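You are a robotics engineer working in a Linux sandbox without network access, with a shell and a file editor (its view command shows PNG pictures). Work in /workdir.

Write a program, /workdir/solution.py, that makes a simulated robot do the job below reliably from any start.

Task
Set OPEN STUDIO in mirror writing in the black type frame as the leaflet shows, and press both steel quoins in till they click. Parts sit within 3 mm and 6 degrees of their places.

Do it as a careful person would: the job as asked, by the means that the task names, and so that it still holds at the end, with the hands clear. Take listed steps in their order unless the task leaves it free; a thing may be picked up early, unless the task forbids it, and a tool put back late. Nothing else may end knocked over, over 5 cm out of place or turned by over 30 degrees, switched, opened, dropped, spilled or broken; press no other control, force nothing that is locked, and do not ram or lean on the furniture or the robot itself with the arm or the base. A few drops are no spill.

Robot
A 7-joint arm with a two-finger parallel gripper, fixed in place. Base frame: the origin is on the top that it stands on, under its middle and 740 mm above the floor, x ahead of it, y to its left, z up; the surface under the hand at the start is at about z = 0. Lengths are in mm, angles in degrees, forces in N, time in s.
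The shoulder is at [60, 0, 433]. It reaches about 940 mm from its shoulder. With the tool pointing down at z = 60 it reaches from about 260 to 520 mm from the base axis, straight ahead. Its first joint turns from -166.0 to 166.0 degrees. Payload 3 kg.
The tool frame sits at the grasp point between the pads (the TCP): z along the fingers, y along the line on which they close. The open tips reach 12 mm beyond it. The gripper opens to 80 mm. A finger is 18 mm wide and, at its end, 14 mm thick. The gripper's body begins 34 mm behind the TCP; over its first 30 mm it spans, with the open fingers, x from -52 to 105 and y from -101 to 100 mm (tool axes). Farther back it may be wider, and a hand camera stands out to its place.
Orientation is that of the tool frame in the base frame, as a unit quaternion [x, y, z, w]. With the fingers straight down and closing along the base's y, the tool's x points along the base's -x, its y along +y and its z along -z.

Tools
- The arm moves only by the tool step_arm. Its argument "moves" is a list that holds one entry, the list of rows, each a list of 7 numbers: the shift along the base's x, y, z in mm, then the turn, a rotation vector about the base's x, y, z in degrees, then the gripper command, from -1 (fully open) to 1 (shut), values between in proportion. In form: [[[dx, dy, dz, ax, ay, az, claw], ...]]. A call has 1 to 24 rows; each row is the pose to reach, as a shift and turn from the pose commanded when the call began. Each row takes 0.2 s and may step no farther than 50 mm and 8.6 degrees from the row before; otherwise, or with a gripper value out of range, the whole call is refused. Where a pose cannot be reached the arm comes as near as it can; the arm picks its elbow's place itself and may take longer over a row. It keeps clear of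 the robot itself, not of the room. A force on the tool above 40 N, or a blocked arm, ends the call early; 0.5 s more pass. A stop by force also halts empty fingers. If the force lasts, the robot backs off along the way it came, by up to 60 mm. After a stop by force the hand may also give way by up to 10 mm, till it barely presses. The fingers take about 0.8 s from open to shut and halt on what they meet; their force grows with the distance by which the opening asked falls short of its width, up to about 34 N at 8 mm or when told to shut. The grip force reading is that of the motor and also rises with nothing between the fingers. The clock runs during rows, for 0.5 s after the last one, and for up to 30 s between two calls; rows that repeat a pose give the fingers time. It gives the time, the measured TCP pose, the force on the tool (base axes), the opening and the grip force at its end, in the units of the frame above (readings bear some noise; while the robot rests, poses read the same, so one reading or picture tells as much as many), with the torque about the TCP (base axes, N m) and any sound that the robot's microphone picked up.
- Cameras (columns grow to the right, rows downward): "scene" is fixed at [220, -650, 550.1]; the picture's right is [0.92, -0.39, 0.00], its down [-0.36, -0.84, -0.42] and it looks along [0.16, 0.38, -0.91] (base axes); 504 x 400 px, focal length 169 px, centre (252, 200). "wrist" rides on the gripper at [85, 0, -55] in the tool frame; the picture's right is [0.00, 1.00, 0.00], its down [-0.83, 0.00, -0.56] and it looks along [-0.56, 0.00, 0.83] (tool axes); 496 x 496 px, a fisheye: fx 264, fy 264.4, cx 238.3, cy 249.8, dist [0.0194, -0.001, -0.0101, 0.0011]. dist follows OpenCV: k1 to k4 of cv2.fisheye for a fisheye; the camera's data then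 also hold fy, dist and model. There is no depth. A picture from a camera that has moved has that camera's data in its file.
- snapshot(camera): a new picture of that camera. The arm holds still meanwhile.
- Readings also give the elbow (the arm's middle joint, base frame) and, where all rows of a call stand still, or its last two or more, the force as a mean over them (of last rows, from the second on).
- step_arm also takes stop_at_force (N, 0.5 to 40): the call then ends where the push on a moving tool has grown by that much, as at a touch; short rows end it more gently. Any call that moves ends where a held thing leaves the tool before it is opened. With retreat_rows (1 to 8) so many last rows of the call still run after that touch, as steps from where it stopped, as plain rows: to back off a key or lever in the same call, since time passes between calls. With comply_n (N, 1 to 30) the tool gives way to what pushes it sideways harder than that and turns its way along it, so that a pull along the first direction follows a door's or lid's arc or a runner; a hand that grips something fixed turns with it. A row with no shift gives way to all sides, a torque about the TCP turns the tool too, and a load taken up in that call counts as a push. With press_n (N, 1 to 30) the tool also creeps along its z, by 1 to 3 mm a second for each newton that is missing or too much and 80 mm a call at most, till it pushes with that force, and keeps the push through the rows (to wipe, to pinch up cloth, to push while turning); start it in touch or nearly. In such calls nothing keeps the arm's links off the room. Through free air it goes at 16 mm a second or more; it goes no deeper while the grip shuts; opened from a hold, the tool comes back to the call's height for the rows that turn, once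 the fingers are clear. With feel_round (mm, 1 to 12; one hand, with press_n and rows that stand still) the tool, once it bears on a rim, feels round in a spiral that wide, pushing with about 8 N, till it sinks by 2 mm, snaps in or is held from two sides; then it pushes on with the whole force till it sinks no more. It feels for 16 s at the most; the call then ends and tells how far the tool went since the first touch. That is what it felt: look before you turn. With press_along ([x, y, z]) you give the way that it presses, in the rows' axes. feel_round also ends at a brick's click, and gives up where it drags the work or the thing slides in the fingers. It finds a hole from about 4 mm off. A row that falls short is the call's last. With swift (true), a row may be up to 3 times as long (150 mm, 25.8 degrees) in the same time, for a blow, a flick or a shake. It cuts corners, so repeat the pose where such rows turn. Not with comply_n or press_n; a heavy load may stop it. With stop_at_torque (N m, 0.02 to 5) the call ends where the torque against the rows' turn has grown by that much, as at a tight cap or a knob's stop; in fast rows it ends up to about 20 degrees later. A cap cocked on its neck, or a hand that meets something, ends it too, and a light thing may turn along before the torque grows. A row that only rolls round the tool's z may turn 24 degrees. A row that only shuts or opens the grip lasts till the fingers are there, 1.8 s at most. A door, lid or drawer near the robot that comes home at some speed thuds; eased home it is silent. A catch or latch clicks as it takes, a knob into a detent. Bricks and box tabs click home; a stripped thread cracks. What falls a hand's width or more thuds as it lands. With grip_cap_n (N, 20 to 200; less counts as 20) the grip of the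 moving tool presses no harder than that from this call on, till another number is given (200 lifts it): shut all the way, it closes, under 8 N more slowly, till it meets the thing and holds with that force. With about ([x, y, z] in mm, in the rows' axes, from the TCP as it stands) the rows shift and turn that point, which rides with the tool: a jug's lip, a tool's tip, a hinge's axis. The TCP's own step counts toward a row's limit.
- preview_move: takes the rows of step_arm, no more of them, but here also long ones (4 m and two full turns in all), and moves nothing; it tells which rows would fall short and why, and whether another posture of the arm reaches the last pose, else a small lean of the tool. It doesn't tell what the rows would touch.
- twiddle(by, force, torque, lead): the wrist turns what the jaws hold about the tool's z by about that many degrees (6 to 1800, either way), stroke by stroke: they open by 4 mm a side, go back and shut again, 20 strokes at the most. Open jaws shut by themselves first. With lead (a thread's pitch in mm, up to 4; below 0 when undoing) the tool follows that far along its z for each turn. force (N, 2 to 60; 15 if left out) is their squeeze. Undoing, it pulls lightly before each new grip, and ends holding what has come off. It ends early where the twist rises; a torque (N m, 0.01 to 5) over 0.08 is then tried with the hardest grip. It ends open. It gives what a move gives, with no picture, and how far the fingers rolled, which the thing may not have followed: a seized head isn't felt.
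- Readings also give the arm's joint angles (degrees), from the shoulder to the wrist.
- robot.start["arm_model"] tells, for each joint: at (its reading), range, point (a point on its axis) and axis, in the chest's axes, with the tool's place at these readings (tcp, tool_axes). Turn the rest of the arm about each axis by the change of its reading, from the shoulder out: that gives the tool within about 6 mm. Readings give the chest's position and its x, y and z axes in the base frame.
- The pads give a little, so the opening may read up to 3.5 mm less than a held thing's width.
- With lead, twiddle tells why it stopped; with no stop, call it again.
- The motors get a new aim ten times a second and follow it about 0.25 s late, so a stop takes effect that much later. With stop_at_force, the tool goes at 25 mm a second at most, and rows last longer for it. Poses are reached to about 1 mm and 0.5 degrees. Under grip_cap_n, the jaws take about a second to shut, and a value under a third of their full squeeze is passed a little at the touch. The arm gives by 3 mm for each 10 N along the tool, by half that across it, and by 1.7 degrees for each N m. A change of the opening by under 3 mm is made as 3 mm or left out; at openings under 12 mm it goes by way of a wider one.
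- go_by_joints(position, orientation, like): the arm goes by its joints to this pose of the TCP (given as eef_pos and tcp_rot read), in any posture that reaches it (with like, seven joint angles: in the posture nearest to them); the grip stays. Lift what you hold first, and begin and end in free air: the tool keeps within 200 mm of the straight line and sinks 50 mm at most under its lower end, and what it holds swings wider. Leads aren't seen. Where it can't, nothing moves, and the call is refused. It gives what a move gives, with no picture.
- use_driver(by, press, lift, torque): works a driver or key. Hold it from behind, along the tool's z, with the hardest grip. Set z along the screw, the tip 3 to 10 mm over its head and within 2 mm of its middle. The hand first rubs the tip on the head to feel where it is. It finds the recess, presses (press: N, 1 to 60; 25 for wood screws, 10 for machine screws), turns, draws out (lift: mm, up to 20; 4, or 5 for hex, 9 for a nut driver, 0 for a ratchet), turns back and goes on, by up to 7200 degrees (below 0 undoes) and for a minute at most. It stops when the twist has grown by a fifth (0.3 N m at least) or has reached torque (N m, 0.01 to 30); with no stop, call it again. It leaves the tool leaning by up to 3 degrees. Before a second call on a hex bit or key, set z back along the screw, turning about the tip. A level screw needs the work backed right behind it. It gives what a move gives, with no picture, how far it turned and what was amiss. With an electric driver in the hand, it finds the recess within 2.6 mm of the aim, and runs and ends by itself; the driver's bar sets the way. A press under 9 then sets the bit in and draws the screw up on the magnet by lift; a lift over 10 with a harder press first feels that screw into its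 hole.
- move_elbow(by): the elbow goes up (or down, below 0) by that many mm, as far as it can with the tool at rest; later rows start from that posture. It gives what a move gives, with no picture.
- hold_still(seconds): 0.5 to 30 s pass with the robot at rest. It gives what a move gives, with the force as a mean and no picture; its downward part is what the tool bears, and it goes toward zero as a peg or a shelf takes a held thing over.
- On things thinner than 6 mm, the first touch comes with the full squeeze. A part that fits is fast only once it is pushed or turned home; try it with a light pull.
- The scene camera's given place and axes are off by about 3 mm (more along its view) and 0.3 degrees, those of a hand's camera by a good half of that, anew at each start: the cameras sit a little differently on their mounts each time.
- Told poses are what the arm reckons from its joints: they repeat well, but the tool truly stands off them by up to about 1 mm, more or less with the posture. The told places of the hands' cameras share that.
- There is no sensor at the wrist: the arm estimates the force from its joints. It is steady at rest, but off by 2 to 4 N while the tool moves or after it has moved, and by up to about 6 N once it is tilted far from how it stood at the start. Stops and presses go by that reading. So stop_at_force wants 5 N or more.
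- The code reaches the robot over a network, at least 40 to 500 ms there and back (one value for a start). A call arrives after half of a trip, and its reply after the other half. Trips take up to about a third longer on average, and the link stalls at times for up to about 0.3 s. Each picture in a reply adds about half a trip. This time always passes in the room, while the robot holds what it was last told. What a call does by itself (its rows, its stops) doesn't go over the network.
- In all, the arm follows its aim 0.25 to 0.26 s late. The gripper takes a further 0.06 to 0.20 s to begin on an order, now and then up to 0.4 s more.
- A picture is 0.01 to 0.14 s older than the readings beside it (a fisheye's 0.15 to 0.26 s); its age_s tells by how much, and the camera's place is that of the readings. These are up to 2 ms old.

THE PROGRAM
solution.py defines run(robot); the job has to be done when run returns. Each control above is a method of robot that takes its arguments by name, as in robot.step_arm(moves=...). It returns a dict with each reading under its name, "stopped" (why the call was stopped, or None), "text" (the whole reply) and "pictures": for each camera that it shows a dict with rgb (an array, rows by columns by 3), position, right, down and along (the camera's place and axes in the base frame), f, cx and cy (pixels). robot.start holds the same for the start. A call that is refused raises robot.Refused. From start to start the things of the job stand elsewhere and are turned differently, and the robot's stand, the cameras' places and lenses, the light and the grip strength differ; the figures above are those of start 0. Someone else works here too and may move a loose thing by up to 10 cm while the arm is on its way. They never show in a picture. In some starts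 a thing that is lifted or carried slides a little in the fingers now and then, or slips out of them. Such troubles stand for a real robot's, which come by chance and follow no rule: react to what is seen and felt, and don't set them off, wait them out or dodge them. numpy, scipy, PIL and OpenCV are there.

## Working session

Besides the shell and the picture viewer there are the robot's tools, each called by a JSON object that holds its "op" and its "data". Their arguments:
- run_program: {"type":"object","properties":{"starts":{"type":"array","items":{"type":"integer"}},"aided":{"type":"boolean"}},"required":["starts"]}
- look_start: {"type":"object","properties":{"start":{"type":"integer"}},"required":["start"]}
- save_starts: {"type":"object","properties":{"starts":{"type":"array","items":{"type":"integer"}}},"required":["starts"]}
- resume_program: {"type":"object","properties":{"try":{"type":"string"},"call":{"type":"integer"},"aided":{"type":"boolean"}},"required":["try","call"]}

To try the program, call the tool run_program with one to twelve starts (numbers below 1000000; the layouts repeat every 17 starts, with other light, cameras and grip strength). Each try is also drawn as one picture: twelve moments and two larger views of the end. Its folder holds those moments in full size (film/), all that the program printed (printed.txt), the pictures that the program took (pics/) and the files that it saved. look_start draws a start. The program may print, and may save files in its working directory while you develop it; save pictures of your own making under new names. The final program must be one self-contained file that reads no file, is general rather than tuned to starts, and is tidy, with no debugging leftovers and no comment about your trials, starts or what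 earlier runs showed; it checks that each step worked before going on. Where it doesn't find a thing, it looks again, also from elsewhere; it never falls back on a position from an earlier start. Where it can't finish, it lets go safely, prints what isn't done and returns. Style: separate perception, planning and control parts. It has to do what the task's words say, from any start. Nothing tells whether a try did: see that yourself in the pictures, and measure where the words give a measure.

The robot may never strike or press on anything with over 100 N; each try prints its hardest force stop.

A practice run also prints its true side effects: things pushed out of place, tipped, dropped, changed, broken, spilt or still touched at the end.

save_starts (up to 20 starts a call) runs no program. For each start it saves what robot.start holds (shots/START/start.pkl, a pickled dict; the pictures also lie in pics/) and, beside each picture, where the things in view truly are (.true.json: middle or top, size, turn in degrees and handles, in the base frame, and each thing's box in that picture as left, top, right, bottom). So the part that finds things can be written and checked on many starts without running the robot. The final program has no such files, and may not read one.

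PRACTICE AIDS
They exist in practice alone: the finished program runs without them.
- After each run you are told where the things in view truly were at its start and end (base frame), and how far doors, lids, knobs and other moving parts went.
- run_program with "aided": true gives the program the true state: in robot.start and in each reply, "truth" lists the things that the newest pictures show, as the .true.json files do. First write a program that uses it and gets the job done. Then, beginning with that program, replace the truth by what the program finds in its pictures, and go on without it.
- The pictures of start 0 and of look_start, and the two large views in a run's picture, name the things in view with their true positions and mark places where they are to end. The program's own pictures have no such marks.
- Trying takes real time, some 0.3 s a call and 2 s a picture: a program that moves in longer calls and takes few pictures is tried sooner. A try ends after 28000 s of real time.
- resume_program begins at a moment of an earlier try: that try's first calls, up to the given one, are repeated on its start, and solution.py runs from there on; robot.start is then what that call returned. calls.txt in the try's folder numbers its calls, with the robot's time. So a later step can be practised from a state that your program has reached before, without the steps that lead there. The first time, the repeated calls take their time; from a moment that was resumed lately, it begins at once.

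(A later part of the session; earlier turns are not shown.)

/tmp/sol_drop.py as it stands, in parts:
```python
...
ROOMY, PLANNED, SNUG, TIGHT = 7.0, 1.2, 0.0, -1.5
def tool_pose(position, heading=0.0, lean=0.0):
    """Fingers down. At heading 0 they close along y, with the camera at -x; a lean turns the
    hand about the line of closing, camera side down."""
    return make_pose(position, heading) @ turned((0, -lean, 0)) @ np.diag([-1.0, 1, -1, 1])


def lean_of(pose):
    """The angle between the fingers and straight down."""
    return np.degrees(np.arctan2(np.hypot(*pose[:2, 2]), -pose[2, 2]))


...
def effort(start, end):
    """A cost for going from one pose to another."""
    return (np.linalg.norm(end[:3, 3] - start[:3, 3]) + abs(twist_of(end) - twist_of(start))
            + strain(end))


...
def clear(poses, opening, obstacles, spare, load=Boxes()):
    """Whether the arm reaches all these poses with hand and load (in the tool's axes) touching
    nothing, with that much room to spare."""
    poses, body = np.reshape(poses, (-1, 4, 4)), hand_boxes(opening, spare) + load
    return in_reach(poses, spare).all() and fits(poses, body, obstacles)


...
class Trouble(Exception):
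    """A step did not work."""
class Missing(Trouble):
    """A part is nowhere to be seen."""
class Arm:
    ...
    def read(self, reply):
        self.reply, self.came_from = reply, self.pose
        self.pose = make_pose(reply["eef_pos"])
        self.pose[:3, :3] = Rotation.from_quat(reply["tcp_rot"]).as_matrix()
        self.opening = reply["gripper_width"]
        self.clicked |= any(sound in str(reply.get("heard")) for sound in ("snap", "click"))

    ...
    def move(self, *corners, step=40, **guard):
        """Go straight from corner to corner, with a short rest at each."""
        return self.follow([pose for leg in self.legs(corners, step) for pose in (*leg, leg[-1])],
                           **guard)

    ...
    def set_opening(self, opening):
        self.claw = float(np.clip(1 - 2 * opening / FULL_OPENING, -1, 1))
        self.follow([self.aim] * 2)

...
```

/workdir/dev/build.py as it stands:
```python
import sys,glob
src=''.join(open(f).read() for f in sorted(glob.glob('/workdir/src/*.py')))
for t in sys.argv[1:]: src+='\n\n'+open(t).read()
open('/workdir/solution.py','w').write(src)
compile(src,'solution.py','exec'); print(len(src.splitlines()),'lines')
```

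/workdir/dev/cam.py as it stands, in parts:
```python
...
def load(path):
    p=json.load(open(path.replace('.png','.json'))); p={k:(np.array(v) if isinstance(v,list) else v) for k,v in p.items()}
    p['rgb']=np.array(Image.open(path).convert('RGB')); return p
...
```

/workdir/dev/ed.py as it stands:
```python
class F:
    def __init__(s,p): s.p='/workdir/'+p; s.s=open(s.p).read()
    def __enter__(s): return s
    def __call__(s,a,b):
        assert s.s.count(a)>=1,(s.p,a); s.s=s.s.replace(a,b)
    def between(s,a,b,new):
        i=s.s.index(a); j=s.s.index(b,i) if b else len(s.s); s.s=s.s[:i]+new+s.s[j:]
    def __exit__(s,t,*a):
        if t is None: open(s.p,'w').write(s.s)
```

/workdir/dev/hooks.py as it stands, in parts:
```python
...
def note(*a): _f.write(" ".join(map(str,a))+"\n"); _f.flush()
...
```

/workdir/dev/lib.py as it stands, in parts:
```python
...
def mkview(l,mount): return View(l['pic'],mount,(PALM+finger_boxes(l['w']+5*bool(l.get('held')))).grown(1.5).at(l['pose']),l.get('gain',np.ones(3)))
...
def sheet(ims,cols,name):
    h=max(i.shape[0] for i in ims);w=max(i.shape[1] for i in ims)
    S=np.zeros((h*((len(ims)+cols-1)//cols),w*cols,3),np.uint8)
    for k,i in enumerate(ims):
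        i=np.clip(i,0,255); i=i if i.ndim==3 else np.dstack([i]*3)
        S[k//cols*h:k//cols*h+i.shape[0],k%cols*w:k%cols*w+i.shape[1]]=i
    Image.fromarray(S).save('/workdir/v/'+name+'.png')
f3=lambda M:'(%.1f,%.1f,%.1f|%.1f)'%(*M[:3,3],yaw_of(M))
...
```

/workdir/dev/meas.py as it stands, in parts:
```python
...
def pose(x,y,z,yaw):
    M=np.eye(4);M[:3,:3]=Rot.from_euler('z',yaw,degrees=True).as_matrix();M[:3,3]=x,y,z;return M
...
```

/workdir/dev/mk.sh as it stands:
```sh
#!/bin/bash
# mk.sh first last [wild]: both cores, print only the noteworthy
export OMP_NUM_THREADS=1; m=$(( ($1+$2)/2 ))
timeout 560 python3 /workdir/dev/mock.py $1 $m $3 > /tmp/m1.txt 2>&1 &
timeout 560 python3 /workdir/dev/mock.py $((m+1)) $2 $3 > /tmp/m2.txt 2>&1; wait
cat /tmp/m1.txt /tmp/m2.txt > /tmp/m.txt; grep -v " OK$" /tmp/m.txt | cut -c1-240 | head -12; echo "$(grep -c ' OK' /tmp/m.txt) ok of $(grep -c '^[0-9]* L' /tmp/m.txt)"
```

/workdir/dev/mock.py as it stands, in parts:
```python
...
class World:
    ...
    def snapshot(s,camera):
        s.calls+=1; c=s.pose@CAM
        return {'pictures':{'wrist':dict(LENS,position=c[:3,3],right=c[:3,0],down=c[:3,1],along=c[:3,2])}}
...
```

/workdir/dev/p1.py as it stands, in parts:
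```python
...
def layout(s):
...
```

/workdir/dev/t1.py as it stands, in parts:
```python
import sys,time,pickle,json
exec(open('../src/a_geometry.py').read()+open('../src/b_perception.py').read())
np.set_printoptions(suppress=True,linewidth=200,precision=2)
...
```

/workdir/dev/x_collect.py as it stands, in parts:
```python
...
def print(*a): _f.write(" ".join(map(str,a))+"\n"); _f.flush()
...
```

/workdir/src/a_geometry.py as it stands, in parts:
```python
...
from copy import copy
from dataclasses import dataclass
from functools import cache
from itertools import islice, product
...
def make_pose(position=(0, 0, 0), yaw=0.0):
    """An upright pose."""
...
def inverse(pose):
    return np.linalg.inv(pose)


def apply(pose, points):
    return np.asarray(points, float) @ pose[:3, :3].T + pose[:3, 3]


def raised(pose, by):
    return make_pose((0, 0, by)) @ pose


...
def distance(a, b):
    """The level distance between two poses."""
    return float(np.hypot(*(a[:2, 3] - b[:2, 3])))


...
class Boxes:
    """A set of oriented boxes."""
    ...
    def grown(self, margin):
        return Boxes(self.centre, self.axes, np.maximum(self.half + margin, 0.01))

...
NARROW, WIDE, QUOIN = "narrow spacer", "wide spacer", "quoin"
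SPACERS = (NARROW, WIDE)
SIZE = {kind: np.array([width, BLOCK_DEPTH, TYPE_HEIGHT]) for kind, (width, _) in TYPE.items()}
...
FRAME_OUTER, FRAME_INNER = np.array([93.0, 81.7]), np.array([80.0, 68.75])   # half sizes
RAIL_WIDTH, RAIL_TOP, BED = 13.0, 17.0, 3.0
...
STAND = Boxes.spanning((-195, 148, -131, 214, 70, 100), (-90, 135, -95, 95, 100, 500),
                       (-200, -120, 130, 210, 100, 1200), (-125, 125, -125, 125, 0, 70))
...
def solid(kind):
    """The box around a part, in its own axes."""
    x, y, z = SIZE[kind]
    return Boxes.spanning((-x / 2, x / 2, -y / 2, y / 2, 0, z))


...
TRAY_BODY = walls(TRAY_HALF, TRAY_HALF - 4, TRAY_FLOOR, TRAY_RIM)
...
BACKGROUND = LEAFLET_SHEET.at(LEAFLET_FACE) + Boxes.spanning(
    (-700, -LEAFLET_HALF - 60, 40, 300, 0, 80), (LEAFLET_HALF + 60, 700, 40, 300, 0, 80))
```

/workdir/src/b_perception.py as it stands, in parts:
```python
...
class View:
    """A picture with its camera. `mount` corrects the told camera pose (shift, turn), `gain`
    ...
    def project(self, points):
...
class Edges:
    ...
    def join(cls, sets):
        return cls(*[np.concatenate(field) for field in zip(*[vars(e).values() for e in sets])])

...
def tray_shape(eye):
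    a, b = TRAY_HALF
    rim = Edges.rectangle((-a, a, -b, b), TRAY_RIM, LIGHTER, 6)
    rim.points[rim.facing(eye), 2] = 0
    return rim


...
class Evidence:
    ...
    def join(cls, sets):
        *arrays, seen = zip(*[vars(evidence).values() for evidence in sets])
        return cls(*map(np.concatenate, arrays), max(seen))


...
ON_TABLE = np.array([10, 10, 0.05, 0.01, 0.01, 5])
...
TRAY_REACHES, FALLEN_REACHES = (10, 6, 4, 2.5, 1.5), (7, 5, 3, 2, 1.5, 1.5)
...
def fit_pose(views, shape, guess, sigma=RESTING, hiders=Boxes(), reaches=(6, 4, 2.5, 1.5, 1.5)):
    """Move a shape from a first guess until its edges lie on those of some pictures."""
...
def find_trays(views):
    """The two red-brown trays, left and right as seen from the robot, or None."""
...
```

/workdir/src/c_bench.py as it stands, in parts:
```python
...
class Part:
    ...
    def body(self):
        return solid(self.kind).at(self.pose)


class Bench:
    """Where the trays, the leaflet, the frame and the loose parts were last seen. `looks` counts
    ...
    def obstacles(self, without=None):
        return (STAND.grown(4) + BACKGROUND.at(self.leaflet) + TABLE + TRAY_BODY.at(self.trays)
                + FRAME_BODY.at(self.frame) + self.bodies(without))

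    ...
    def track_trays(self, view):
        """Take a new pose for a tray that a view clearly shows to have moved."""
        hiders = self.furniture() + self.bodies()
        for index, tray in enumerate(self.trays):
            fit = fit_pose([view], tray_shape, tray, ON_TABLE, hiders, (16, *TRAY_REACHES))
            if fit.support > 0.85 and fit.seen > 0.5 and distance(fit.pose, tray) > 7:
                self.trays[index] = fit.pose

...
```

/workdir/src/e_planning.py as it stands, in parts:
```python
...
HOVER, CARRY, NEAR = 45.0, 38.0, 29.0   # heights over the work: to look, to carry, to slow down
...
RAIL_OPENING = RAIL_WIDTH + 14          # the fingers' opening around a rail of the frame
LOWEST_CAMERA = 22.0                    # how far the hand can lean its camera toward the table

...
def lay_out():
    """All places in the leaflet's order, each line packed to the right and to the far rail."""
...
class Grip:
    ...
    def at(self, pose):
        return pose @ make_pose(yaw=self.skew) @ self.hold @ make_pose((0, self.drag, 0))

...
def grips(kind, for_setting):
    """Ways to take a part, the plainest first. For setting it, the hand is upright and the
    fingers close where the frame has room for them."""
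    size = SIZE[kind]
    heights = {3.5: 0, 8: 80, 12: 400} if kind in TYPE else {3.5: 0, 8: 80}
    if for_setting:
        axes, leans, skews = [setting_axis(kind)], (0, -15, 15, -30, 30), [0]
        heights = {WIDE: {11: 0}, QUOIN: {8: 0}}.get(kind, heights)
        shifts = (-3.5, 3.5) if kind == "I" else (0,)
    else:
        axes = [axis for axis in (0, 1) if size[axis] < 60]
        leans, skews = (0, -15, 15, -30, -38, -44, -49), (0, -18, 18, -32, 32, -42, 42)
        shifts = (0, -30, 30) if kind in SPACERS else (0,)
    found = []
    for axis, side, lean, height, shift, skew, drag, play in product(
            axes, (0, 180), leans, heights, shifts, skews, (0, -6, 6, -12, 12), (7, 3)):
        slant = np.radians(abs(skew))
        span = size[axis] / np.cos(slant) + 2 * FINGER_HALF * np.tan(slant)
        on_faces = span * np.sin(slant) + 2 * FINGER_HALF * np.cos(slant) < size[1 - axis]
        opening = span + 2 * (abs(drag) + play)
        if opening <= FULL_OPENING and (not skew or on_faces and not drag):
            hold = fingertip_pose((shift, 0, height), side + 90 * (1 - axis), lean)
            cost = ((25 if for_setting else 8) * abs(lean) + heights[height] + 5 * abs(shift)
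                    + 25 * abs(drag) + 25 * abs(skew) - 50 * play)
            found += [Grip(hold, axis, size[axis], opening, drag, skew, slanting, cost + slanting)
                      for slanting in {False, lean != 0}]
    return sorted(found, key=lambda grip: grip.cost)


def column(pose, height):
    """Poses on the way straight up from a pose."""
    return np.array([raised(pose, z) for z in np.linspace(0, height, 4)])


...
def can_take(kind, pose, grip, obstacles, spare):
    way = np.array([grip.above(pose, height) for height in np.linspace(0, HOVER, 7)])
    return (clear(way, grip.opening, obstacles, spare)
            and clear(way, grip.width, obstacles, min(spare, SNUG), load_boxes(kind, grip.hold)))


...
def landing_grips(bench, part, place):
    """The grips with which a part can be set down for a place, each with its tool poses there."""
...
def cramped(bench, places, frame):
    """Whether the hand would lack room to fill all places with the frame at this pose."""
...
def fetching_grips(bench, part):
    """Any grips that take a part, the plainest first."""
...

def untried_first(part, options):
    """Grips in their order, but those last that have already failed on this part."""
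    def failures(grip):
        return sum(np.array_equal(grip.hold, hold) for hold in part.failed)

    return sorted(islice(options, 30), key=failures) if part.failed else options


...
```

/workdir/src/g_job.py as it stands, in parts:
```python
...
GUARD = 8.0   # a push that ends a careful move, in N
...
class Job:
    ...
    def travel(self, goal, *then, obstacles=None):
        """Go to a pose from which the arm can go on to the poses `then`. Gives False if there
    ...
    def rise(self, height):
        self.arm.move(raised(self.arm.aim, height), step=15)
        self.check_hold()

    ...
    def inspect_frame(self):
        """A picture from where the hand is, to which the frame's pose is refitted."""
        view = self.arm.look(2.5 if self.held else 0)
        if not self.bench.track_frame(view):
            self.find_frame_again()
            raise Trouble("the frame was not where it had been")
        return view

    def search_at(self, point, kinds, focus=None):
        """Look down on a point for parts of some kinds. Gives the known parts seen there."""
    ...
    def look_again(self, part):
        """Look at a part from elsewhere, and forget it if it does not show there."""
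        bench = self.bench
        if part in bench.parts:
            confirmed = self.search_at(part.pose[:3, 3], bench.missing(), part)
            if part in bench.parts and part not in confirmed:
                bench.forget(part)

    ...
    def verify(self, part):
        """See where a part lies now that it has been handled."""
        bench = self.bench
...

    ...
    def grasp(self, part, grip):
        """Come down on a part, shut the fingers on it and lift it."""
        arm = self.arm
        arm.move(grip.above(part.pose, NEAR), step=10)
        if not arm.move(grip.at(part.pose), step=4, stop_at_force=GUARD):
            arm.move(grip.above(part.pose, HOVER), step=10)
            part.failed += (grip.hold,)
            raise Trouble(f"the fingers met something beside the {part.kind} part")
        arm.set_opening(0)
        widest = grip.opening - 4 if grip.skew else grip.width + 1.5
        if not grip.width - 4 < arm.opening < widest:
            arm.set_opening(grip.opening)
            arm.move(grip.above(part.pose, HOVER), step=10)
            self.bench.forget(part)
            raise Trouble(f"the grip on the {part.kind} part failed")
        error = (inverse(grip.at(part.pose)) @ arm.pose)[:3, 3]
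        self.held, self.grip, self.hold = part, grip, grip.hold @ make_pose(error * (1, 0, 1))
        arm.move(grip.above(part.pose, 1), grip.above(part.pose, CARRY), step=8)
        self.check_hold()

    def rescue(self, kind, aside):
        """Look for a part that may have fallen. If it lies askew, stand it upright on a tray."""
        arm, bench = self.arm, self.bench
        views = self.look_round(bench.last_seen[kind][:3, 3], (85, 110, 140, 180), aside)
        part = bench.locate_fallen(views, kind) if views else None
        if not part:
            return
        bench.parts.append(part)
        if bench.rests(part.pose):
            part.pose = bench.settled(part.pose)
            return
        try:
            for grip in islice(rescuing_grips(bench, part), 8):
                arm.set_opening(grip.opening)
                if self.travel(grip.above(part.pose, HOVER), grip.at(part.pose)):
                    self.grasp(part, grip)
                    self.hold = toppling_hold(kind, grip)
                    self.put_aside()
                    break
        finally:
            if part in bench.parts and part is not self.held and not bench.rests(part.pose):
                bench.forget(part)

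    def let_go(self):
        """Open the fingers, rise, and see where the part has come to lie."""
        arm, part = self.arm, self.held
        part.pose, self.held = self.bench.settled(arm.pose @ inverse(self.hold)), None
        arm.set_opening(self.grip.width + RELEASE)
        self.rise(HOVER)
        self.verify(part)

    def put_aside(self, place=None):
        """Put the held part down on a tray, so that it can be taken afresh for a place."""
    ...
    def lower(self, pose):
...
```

```bash
cd /workdir; cat > /tmp/t.py <<'EOF'
exec(open('/workdir/dev/lib.py').read())
L=pickle.load(open('/workdir/runs/034_start274/log.pkl','rb')); l=L[11]; b=l['bench']
B=Bench(b['trays'],b['leaflet'],b['frame']); B.parts=[Part(*p) for p in b['parts']]
for p in B.parts: print(p.kind,f3(p.pose),'%.2f'%p.quality,end='; ')
print(); print([f3(t) for t in B.trays])
part=[p for p in B.parts if p.kind=='leaf' and p.pose[0,3]<400][0]
O=B.obstacles(without=part); g=grips('leaf',False)[0]
print('cramped',cramped(B,lay_out(),B.frame))
for name,o in [('stand',STAND.grown(4)),('bg',BACKGROUND.at(B.leaflet)),('trays',TRAY_BODY.at(B.trays))]+[(p.kind,p.body()) for p in B.parts if p is not part]:
    if not can_take('leaf',part.pose,g,o,PLANNED): print('blocked by',name)
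for i in (10,11,12,16,17):
    b=L[i]['bench']; print(i,L[i]['tag'],[f3(t) for t in b['trays']])
EOF
python3 /tmp/t.py
```

```text
N (213.0,405.7,5.3|-7.6) 0.96; wide spacer (701.7,338.2,5.3|2.1) 0.95; leaf (289.5,322.6,5.3|-1.6) 0.90; narrow spacer (703.7,288.2,5.3|2.1) 0.90; O (724.8,126.8,0.0|70.6) 0.89; T (130.3,328.8,5.3|-6.9) 0.88; quoin (734.6,394.2,5.3|2.2) 0.87; I (148.2,260.1,5.3|143.5) 0.87; E (293.0,402.3,5.3|1.2) 0.86; quoin (644.9,390.9,5.3|1.3) 0.83; O (209.8,325.2,5.3|174.0) 0.80; S (288.2,243.4,0.0|0.6) 0.79; P (206.6,245.2,5.3|-5.8) 0.77; leaf (640.3,220.8,5.3|2.3) 0.75; D (133.8,408.5,5.3|-0.6) 0.73; U (814.2,247.0,5.3|42.9) 0.67; 
['(168.0,324.0,0.0|-5.0)', '(720.0,306.1,0.0|2.1)']
cramped False
blocked by trays
10 visit/search_at ['(168.0,324.0,0.0|-5.0)', '(720.0,306.1,0.0|2.1)']
11 visit/search_at ['(168.0,324.0,0.0|-5.0)', '(720.0,306.1,0.0|2.1)']
12 visit/look_round ['(168.0,324.0,0.0|-5.0)', '(720.0,306.1,0.0|2.1)']
16 visit/search_at ['(168.0,324.0,0.0|-5.0)', '(720.0,306.1,0.0|2.1)']
17 visit/look_round ['(168.0,324.0,0.0|-5.0)', '(720.0,306.1,0.0|2.1)']
```

```bash
cd /workdir; grep -n "TRAY_REACHES" -r src | cut -c1-140; grep -n "^def find_trays" -B22 -A42 src/b_perception.py; grep -n "^def fit_pose" -A34 src/b_perception.py; grep -n "^def tray_shape" -A12 src/b_perception.py
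```

```text
src/c_bench.py:79:            fit = fit_pose([view], tray_shape, tray, ON_TABLE, hiders, (16, *TRAY_REACHES))
src/g_job.py:97:                fitted = [fit_pose([view], tray_shape, tray, ON_TABLE, reaches=TRAY_REACHES)
src/b_perception.py:296:TRAY_REACHES, FALLEN_REACHES = (10, 6, 4, 2.5, 1.5), (7, 5, 3, 2, 1.5, 1.5)
406-
407-def band(points, half, inner, outer):
408-    """Even weights, adding up to 1, on a band between two offsets of a rectangle."""
409-    beyond = (abs(points) - half).max(-1)
410-    inside = (beyond > inner) & (beyond <= outer)
411-    return inside / inside.sum()
412-
413-
414-def best_matches(image, points, paint, half, yaws, count, apart):
415-    """The poses, with their scores, at which a turned template answers most to an image."""
416-    step = points[0, 1, 0] - points[0, 0, 0]
417-    answers = np.array([cv2.filter2D(image.astype(np.float32), -1, stencil(paint, half, step, yaw),
418-                                     borderType=cv2.BORDER_CONSTANT) for yaw in yaws])
419-    score, matches = answers.max(0), []
420-    for _ in range(count):
421-        cell = np.unravel_index(np.argmax(score), score.shape)
422-        yaw = yaws[np.argmax(answers[:, cell[0], cell[1]])]
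423-        matches.append((make_pose((*points[cell][:2], 0), yaw), float(score[cell])))
424-        score[np.linalg.norm(points - points[cell], axis=2) < apart] = -np.inf
425-    return matches
426-
427-
428:def find_trays(views):
429-    """The two red-brown trays, left and right as seen from the robot, or None."""
430-    maps, weights = [], []
431-    for view in views:
432-        rgb, seen, points = view.from_above((*SHOULDER[:2], TRAY_RIM), 1050, 6, STAND)
433-        _, red, yellow = tones(cv2.GaussianBlur(rgb, (0, 0), 1))
434-        maps.append(np.where(seen, ramp(red, 0.14, 0.27) * (yellow < 0.6), 0.3))
435-        weights.append(1e-9 + seen * (100 / np.linalg.norm(points - view.eye, axis=2)) ** 4)
436-    wood = np.average(maps, 0, weights)
437-    half = TRAY_HALF.mean()
438-    matches = best_matches(wood, points, lambda p: band(p, half, -half, 0) - band(p, half, 0, 28),
439-                           225, np.arange(0, 90, 5), 5, 200)
440-    pairs = []
441-    for (left, a), (right, b) in product(matches, matches):
442-        line = right[:2, 3] - left[:2, 3]
443-        yaw = np.degrees(np.arctan2(line[1], line[0]))
444-        turns = [wrap(yaw_of(tray) - yaw, 90) for tray in (left, right)]
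445-        robot = apply(inverse(make_pose(left[:3, 3], yaw)), SHOULDER)
446-        if 440 < np.hypot(*line) < 660 and robot[1] < 0 and max(map(abs, turns)) < 20:
447-            pairs.append((min(a, b), [make_pose(tray[:3, 3], yaw + turn)
448-                                      for tray, turn in zip((left, right), turns)]))
449-    score, trays = max(pairs, key=lambda pair: pair[0], default=(0, None))
450-    return trays if score > 0.3 else None
451-
452-
453-def between(trays):
454-    """The pose midway between the trays, with x to the right one."""
455-    left, right = (tray[:3, 3] for tray in trays)
456-    return make_pose((left + right) / 2, np.degrees(np.arctan2(*(right - left)[1::-1])))
457-
458-
459-def find_leaflet(view, trays):
460-    """The leaflet behind the trays, by the two dark prints at its foot."""
461-    edges = leaflet_shape(None)
462-    sides = np.array([edges.points + k * edges.outward for k in (3, -3)])
463-    guesses = np.array([between(trays) @ make_pose((x, y, 0), yaw) for x, y, yaw in
464-                        product(range(-72, 61, 4), range(120, 181, 4), range(-6, 7, 2))])
465-    points = (np.einsum("gij,spj->gspi", guesses[:, :3, :3], sides)
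466-              + guesses[:, None, None, :3, 3])
467-    light = tones(view.colours(view.project(points).reshape(len(guesses), -1, 2)))[0]
468-    outside, inside = np.moveaxis(light.reshape(len(guesses), 2, -1), 1, 0)
469-    best = guesses[np.argmax(np.clip(outside - inside, -1, 1).mean(1))]
470-    return fit_pose([view], leaflet_shape, best, ON_TABLE)
307:def fit_pose(views, shape, guess, sigma=RESTING, hiders=Boxes(), reaches=(6, 4, 2.5, 1.5, 1.5)):
308-    """Move a shape from a first guess until its edges lie on those of some pictures."""
309-    pose = guess
310-    for reach in reaches:
311-        found = [gather_evidence(view, shape, pose, hiders, reach) for view in views]
312-        if not any(found):
313-            return Fit(guess)
314-        found = Evidence.join(list(filter(None, found)))
315-        back = inverse(pose) @ guess
316-        pull = np.r_[back[:3, 3], rotvec_of(back)]
317-        step = robust_step(found.by_pose, found.offset, found.weight, pull, sigma, 0.5 * reach)
318-        pose = pose @ turned(step[3:], step[:3])
319-    agrees = (abs(found.offset - found.by_pose @ step) < 0.9) * np.minimum(1, 3 * found.weight)
320-    telling = unit(found.by_pose[:, :2]) ** 2
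321-    along_x, along_y = agrees @ telling / np.maximum(telling.sum(0), 1)
322-    return Fit(pose, float(np.sqrt(along_x * along_y)), agrees.mean(), found.seen)
323-
324-
325-def best_shift(view, shape, guess, hiders, span):
326-    """The guess, shifted by up to `span` (along its x, y, z) to where the edges are strongest."""
327-    edges, seen = edges_in_view(view, shape, guess, hiders)
328-    if not seen:
329-        return guess
330-    shifts = np.array(list(product(*[np.arange(-s, s + 0.1) for s in span])))
331-    pixels = view.project(edges.points + (shifts @ guess[:3, :3].T)[:, None])
332-    normal = 1.2 * edge_axes(view, edges)[2]
333-    inside, outside = view.colours(pixels - normal), view.colours(pixels + normal)
334-    score = np.tanh(edge_contrast(inside, outside, edges.polarity) / 35).mean(1)
335-    return guess @ make_pose(shifts[np.argmax(score)])
336-
337-
338-def fit_part(view, kind, guess, hiders=Boxes(), span=(4, 4, 0)):
339-    """The pose of a resting part near a guess."""
340-    shape, best = part_shape(kind), Fit(guess)
341-    for turn in (0, -2.5, 2.5) if kind in SPACERS else (0,):
194:def tray_shape(eye):
195-    a, b = TRAY_HALF
196-    rim = Edges.rectangle((-a, a, -b, b), TRAY_RIM, LIGHTER, 6)
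197-    rim.points[rim.facing(eye), 2] = 0
198-    return rim
199-
200-
201-def leaflet_shape(eye):
202-    return Edges.join([Edges.polygon(p, 0, LIGHTER, 3) for p in LEAFLET_PRINTS]).at(LEAFLET_FACE)
203-
204-
205-def edge_axes(view, edges):
206-    """The pixels of edge points, and the ways along and out across them in the picture."""
```

```bash
cd /workdir; cat > /tmp/t.py <<'EOF'
exec(open('/workdir/dev/lib.py').read())
L=pickle.load(open('/workdir/runs/034_start274/log.pkl','rb'))
print([l['tag'] for l in L[:12]])
rgb=np.array(Image.open('/workdir/runs/034_start274/pics/000_scene.png').convert('RGB')); cam=json.load(open('/workdir/runs/034_start274/pics/000_scene.json')); cam['rgb']=rgb
vs=View(cam); T=find_trays([vs]); print('scene',T and [f3(t) for t in T])
ims=[]
def draw(v,poses):
    im=v.picture['rgb'].copy()
    for p,c in zip(poses,[(0,255,0),(255,0,0),(0,255,255),(255,255,0)]):
        for q in v.project(tray_shape(apply(inverse(p),v.eye)).at(p).points): cv2.circle(im,tuple(np.round(q).astype(int)),0,c,-1)
    return im
ims.append(draw(vs,T or []))
i0=[i for i,l in enumerate(L) if 'map_bench' in l['tag']][-1]
v=mkview(L[i0],np.zeros(6)); ims.append(draw(v,L[11]['bench']['trays']))
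if T:
  for t in T:
    f=fit_pose([v],tray_shape,t,ON_TABLE,reaches=TRAY_REACHES); print(f3(f.pose),'%.2f %.2f'%(f.support,f.seen))
sheet(ims,2,'t')
EOF
python3 /tmp/t.py
```

```text
['visit/map_bench', 'visit/look_round', 'visit/look_round', 'visit/look_round', 'visit/look_round', 'visit/search_at', 'visit/search_at', 'visit/search_at', 'visit/search_at', 'visit/search_at', 'visit/search_at', 'visit/search_at']
scene ['(168.0,324.0,0.0|-5.0)', '(714.0,306.0,0.0|-5.0)']
(161.6,325.5,0.0|-2.6) 0.35 1.00
(720.0,306.1,0.0|2.1) 0.98 1.00
```

View /workdir/v/t.png

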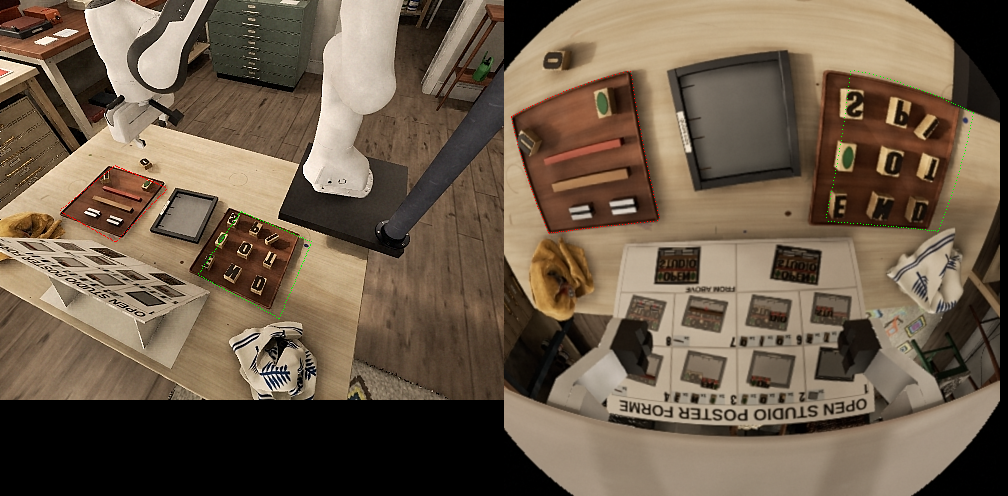

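```bash
cd /workdir; python3 - <<'EOF'
exec(open('/workdir/dev/ed.py').read())
with F('src/b_perception.py') as f:
    f('''def between(trays):
''','''def fit_tray(view, guess, hiders=Boxes()):
    """The pose of a tray; if it does not fit at the guess, the best one far around."""
    fits = []
    for x, y in sorted(product(range(-100, 101, 20), repeat=2), key=lambda shift: np.hypot(*shift)):
        fits.append(fit_pose([view], tray_shape, guess @ make_pose((x, y, 0)), ON_TABLE, hiders,
                             TRAY_REACHES))
        if fits[-1].support > 0.8 or fits[0].seen < 0.5:
            break
    return max(fits, key=lambda fit: fit.support)


def between(trays):
''')
    f('TRAY_REACHES, FALLEN_REACHES = (10, 6, 4, 2.5, 1.5)','TRAY_REACHES, FALLEN_REACHES = (12, 8, 6, 4, 2.5, 1.5)')
EOF
cat > dev/t9.py <<'EOF'
exec(open('/workdir/dev/lib.py').read())
rng=np.random.default_rng(0); k=int(sys.argv[1]); out=[]; sup=[]; t0=time.time(); n=0
for d in sorted(glob.glob('/workdir/runs/0[23]*_start*/log.pkl'))[k::2]:
    try: L=pickle.load(open(d,'rb'))
    except Exception: continue
    I=[i for i,l in enumerate(L) if 'map_bench' in l['tag']]
    if not I or I[-1]+1>=len(L) or not L[I[-1]+1]['bench']: continue
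    v=mkview(L[I[-1]],np.zeros(6))
    for j,t in enumerate(L[I[-1]+1]['bench']['trays']):
        f=fit_tray(v,t,STAND); sup.append(f.support); n+=1
        g=f.pose@make_pose((*rng.uniform(-60,60,2),0),rng.uniform(-7,7)); h=fit_tray(v,g,STAND)
        if f.support<.75 or distance(f.pose,t)>3 or distance(h.pose,f.pose)>3: out.append('%s/%d s%.2f seen%.2f d%.0f | s%.2f d%.0f'%(d.split('/')[3],j,f.support,f.seen,distance(f.pose,t),h.support,distance(h.pose,f.pose)))
print('\n'.join(out)); print(n,np.percentile(sup,[0,5,25,50]),'%.0fs'%(time.time()-t0))
EOF
export OMP_NUM_THREADS=1; (timeout 560 python3 dev/t9.py 0 > /tmp/a.txt 2>&1 & timeout 560 python3 dev/t9.py 1 > /tmp/b.txt 2>&1; wait); cat /tmp/a.txt /tmp/b.txt | head -50
```

```text
023_start102/0 s0.65 seen1.00 d0 | s0.65 d0
029_start231/0 s0.99 seen0.96 d7 | s0.99 d0
034_start274/0 s0.86 seen0.96 d32 | s0.85 d0
50 [0.65 0.82 0.95 0.98] 16s
024_start105/1 s0.62 seen0.95 d0 | s0.62 d0
024_start116/0 s0.69 seen1.00 d0 | s0.69 d0
024_start116/1 s0.50 seen1.00 d0 | s0.50 d0
026_start201/0 s0.50 seen1.00 d0 | s0.50 d0
026_start210/1 s0.62 seen1.00 d0 | s0.62 d0
031_start253/0 s0.62 seen0.90 d0 | s0.62 d0
48 [0.5  0.62 0.91 0.98] 38s
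```

```bash
cd /workdir; python3 - <<'EOF'
exec(open('/workdir/dev/ed.py').read())
with F('src/c_bench.py') as f:
    f('fit = fit_pose([view], tray_shape, tray, ON_TABLE, hiders, (16, *TRAY_REACHES))','fit = fit_tray(view, tray, hiders)')
with F('src/g_job.py') as f:
    f('''                fitted = [fit_pose([view], tray_shape, tray, ON_TABLE, reaches=TRAY_REACHES)
                          for tray in trays]
''','''                fitted = [fit_tray(view, tray, STAND) for tray in trays]
''')
with F('src/b_perception.py') as f:
    f('def fit_tray(view, guess, hiders=Boxes()):','def fit_tray(view, guess, hiders):')
EOF
cat > dev/t10.py <<'EOF'
exec(open('/workdir/dev/lib.py').read())
k=int(sys.argv[1]); out=[]; t0=time.time(); n=0; tm=0
for d in sorted(glob.glob('/workdir/runs/0[23]*_start*/log.pkl'))[::-1][k::2]:
    if time.time()-t0>480: break
    try: L=pickle.load(open(d,'rb'))
    except Exception: continue
    for i in [i for i,l in enumerate(L) if 'search_at' in l['tag']][:9]:
        l=L[i]; b=l['bench']; B=Bench(list(b['trays']),b['leaflet'],b['frame']); B.parts=[Part(*p) for p in b['parts']]
        t=time.time(); B.track_trays(mkview(l,l['mount'])); n+=1; tm=max(tm,time.time()-t)
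        for j in (0,1):
            if B.trays[j] is not b['trays'][j]: out.append('%s:%d/%d %s'%(d.split('/')[3],i,j,f3(inverse(b['trays'][j])@B.trays[j])))
print('\n'.join(out)); print(n,'views %.0fs, max %.1fs'%(time.time()-t0,tm))
EOF
export OMP_NUM_THREADS=1; (timeout 570 python3 dev/t10.py 0 > /tmp/a.txt 2>&1 & timeout 570 python3 dev/t10.py 1 > /tmp/b.txt 2>&1; wait); cat /tmp/a.txt /tmp/b.txt | head -40
```

```text
024_start108:106/0 (-6.7,-3.0,-0.0|0.2)
186 views 118s, max 3.0s
028_start222:94/0 (-18.4,-1.8,0.0|-2.6)
028_start222:95/0 (-15.2,-1.5,-0.0|-2.7)
028_start222:96/0 (-15.2,-1.5,-0.0|-2.7)
028_start222:97/0 (-15.2,-1.5,-0.0|-2.7)
028_start222:98/0 (-15.2,-1.5,-0.0|-2.7)
024_start158:8/0 (-7.1,3.3,0.0|0.2)
024_start109:13/1 (-9.7,-0.4,-0.0|-0.2)
171 views 122s, max 3.1s
```

```bash
cd /workdir; python3 - <<'EOF'
exec(open('/workdir/dev/ed.py').read())
with F('src/a_geometry.py') as f:
    f('from dataclasses import dataclass\n','from dataclasses import dataclass, replace\n')
with F('src/e_planning.py') as f:
    f('''LOWEST_CAMERA =''','''NUDGE_OPENING = 36.0                    # their opening while one of them nudges a spacer
LOWEST_CAMERA =''')
    f('''        shifts = (0, -30, 30) if kind in SPACERS else (0,)
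    found''','''        shifts = (0, -30, 30, -56, 56) if kind in SPACERS else (0,)
    found''')
    f('''def untried_first(''','''def on_its_side(kind, width):
    """Whether the width in the fingers is that of the narrow spacer lying on its side."""
    return kind == NARROW and abs(width - SIZE[NARROW][2]) < 2


def nudges(bench, part, hold, current):
    """Ways to give the held narrow spacer a quarter turn by nudging it off the wide one, where
    it sticks out far enough to be taken again. Each is that wide spacer, the tool poses before
    and after the nudge, and the pose in which the narrow one lands; the best come first."""
    obstacles, found = bench.obstacles(without=part), []
    ledges = [other for other in bench.parts if other.kind == WIDE]
    edge, height = SIZE[WIDE][1] / 2, SIZE[WIDE][2]
    stroke = (NUDGE_OPENING - SIZE[NARROW][2]) / 2 + edge + 5
    for ledge, margin, x, side, flip in product(ledges, (20, 6), (-40, 40), (-1, 1), (0, 180)):
        laid, nudged = (ledge.pose @ make_pose((x, y, height), flip) @ hold
                        for y in (0, side * stroke))
        landed = Part(NARROW, ledge.pose @ make_pose((x, side * (edge + 9), 0), flip))
        beside = make_pose(side * margin * ledge.pose[:3, 1]) @ landed.pose
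        if (fits(raised(np.array([landed.pose, beside]), 1), solid(NARROW), obstacles)
                and clear([*column(laid, CARRY), *column(nudged, HOVER)], NUDGE_OPENING, obstacles,
                          PLANNED)):
            found.append((effort(current, laid) - 50 * margin, ledge, laid, nudged, landed))
    found.sort(key=lambda option: option[0])
    others = copy(bench)
    others.parts = [other for other in bench.parts if other is not part]
    return ((ledge, laid, nudged, landed.pose) for _, ledge, laid, nudged, landed in found
            if any(fetching_grips(others, landed)))


def untried_first(''')
with F('src/g_job.py') as f:
    f('''        arm.set_opening(0)
        widest =''','''        arm.set_opening(0)
        if on_its_side(part.kind, arm.opening):
            grip = replace(grip, width=SIZE[NARROW][2])
        widest =''')
    f('''    def let_go(self):
''','''    def turn_over(self):
        """Lay the narrow spacer, held on its side, on the wide one and nudge it off."""
        arm, part = self.arm, self.held
        for ledge, laid, nudged, landed in nudges(self.bench, part, self.hold, arm.pose):
            if self.travel(raised(laid, CARRY), laid, nudged):
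                break
        else:
            self.put_aside()
            raise Trouble("there is no room to turn the narrow spacer over")
        if self.lower(raised(laid, -7)) or arm.pose[2, 3] > laid[2, 3] + 3:
            self.rise(CARRY)
            self.put_aside()
            self.look_again(ledge)
            raise Trouble("the wide spacer part was not where it had been")
        part.pose, self.held = landed, None
        arm.set_opening(NUDGE_OPENING)
        arm.move(laid, nudged, step=1.5, stop_at_force=GUARD)
        self.rise(HOVER)
        self.verify(part)

    def let_go(self):
''')
    f('''                self.put_aside()
            elif self.grip.closing''','''                self.put_aside()
            elif on_its_side(place.kind, self.grip.width):
                self.turn_over()
            elif self.grip.closing''')
EOF
grep -n "^def raised" -A4 src/a_geometry.py; awk 'length>100' src/*.py
cat > dev/x_res.py <<'EOF'
# practice only: resume with a fresh survey
_sv=Job.survey
def _survey(j):
    j.arm.set_opening(80); j.robot.start['pictures']=dict(scene=j.robot._r.snapshot(camera='scene')['pictures']['scene']); _sv(j)
Job.survey=_survey
_sf2=Job.advance
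def _adv2(j,place):
    if j.places.index(place)>7: raise Missing('enough')
    _sf2(j,place)
Job.advance=_adv2
_sm=Job.spot_trays
def _spot(j):
    yield find_trays([View(j.robot.start["pictures"]["scene"])])
Job.spot_trays=_spot
EOF
sed -i 's/j.robot.start\[.pictures.\]=dict/j.robot.start["pictures"]=dict/' dev/x_res.py; python3 dev/build.py dev/hooks.py dev/x_res.py; sed -n '313p' runs/033_start271/calls.txt
```

```text
48:def raised(pose, by):
49-    return make_pose((0, 0, by)) @ pose
50-
51-
52-def yaw_of(pose):
2361 lines
313 655.6 s step_arm
```

{"op": "resume_program", "data": {"try": "033_start271", "call": 313, "aided": true}}

```text
start 271: the program ran to its end; ended at 1175 s after 237 calls; force stops 0; side effects: none; picture: runs/035_start271/film.png
truly, at the start (base frame, mm): type frame middle [525.0, -119.0, 9.0], turned 108.0 degrees; leaf block middle [421.0, 25.0, 17.0], turned -45.0 degrees; letter o block middle [364.0, 81.0, 17.0], turned -46.0 degrees; letter p block middle [308.0, 25.0, 17.0], turned -49.0 degrees; letter e block middle [477.0, 82.0, 17.0], turned -41.0 degrees; letter n block middle [421.0, 138.0, 17.0], turned -50.0 degrees; leaf block middle [615.0, -290.0, 17.0], turned -45.0 degrees; letter s block middle [364.0, -32.0, 17.0], turned -41.0 degrees; letter t block middle [308.0, 138.0, 17.0], turned -49.0 degrees; letter u block middle [564.0, -444.0, 12.0], turned -150.0 degrees; letter d block middle [364.0, 195.0, 17.0], turned -44.0 degrees; letter i block middle [240.0, 59.0, 17.0], turned -165.0 degrees; letter o block middle [692.0, -326.0, 17.0], turned -129.0 degrees; narrow spacer bar middle [707.0, -290.0, 13.0], turned -45.0 degrees; wide spacer bar middle [743.0, -254.0, 13.0],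 turned -45.0 degrees; spring quoin middle [743.0, -176.0, 14.0], turned -45.0 degrees
truly, at the end (base frame, mm): type frame middle [525.0, -119.0, 9.0], turned 108.0 degrees; leaf block middle [458.0, -68.0, 15.0], turned -72.0 degrees; letter o block middle [466.0, -94.0, 15.0], turned -72.0 degrees; letter p block middle [475.0, -121.0, 15.0], turned 108.0 degrees; letter e block middle [482.0, -144.0, 15.0], turned 108.0 degrees; letter n block middle [491.0, -170.0, 15.0], turned 108.0 degrees; leaf block middle [500.0, -197.0, 15.0], turned -72.0 degrees; letter s block middle [510.0, -54.0, 15.0], turned 108.0 degrees; letter t block middle [308.0, 138.0, 17.0], turned -49.0 degrees; letter u block middle [564.0, -444.0, 12.0], turned -150.0 degrees; letter d block middle [364.0, 195.0, 17.0], turned -44.0 degrees; letter i block middle [240.0, 59.0, 17.0], turned -165.0 degrees; narrow spacer bar middle [505.0, -125.0, 11.0], turned -72.0 degrees; wide spacer bar middle [743.0, -254.0, 13.0], turned -45.0 degrees; spring quoin middle [743.0, -176.0, 14.0], turned -45.0 degrees; spring quoin middle [806.0, -240.0, 14.0], turned -45.0 degrees
Trying again, as the N part cannot be reached.
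Stopped: enough.
Not done: T, U, D, I, O, wide spacer, quoin, quoin
```

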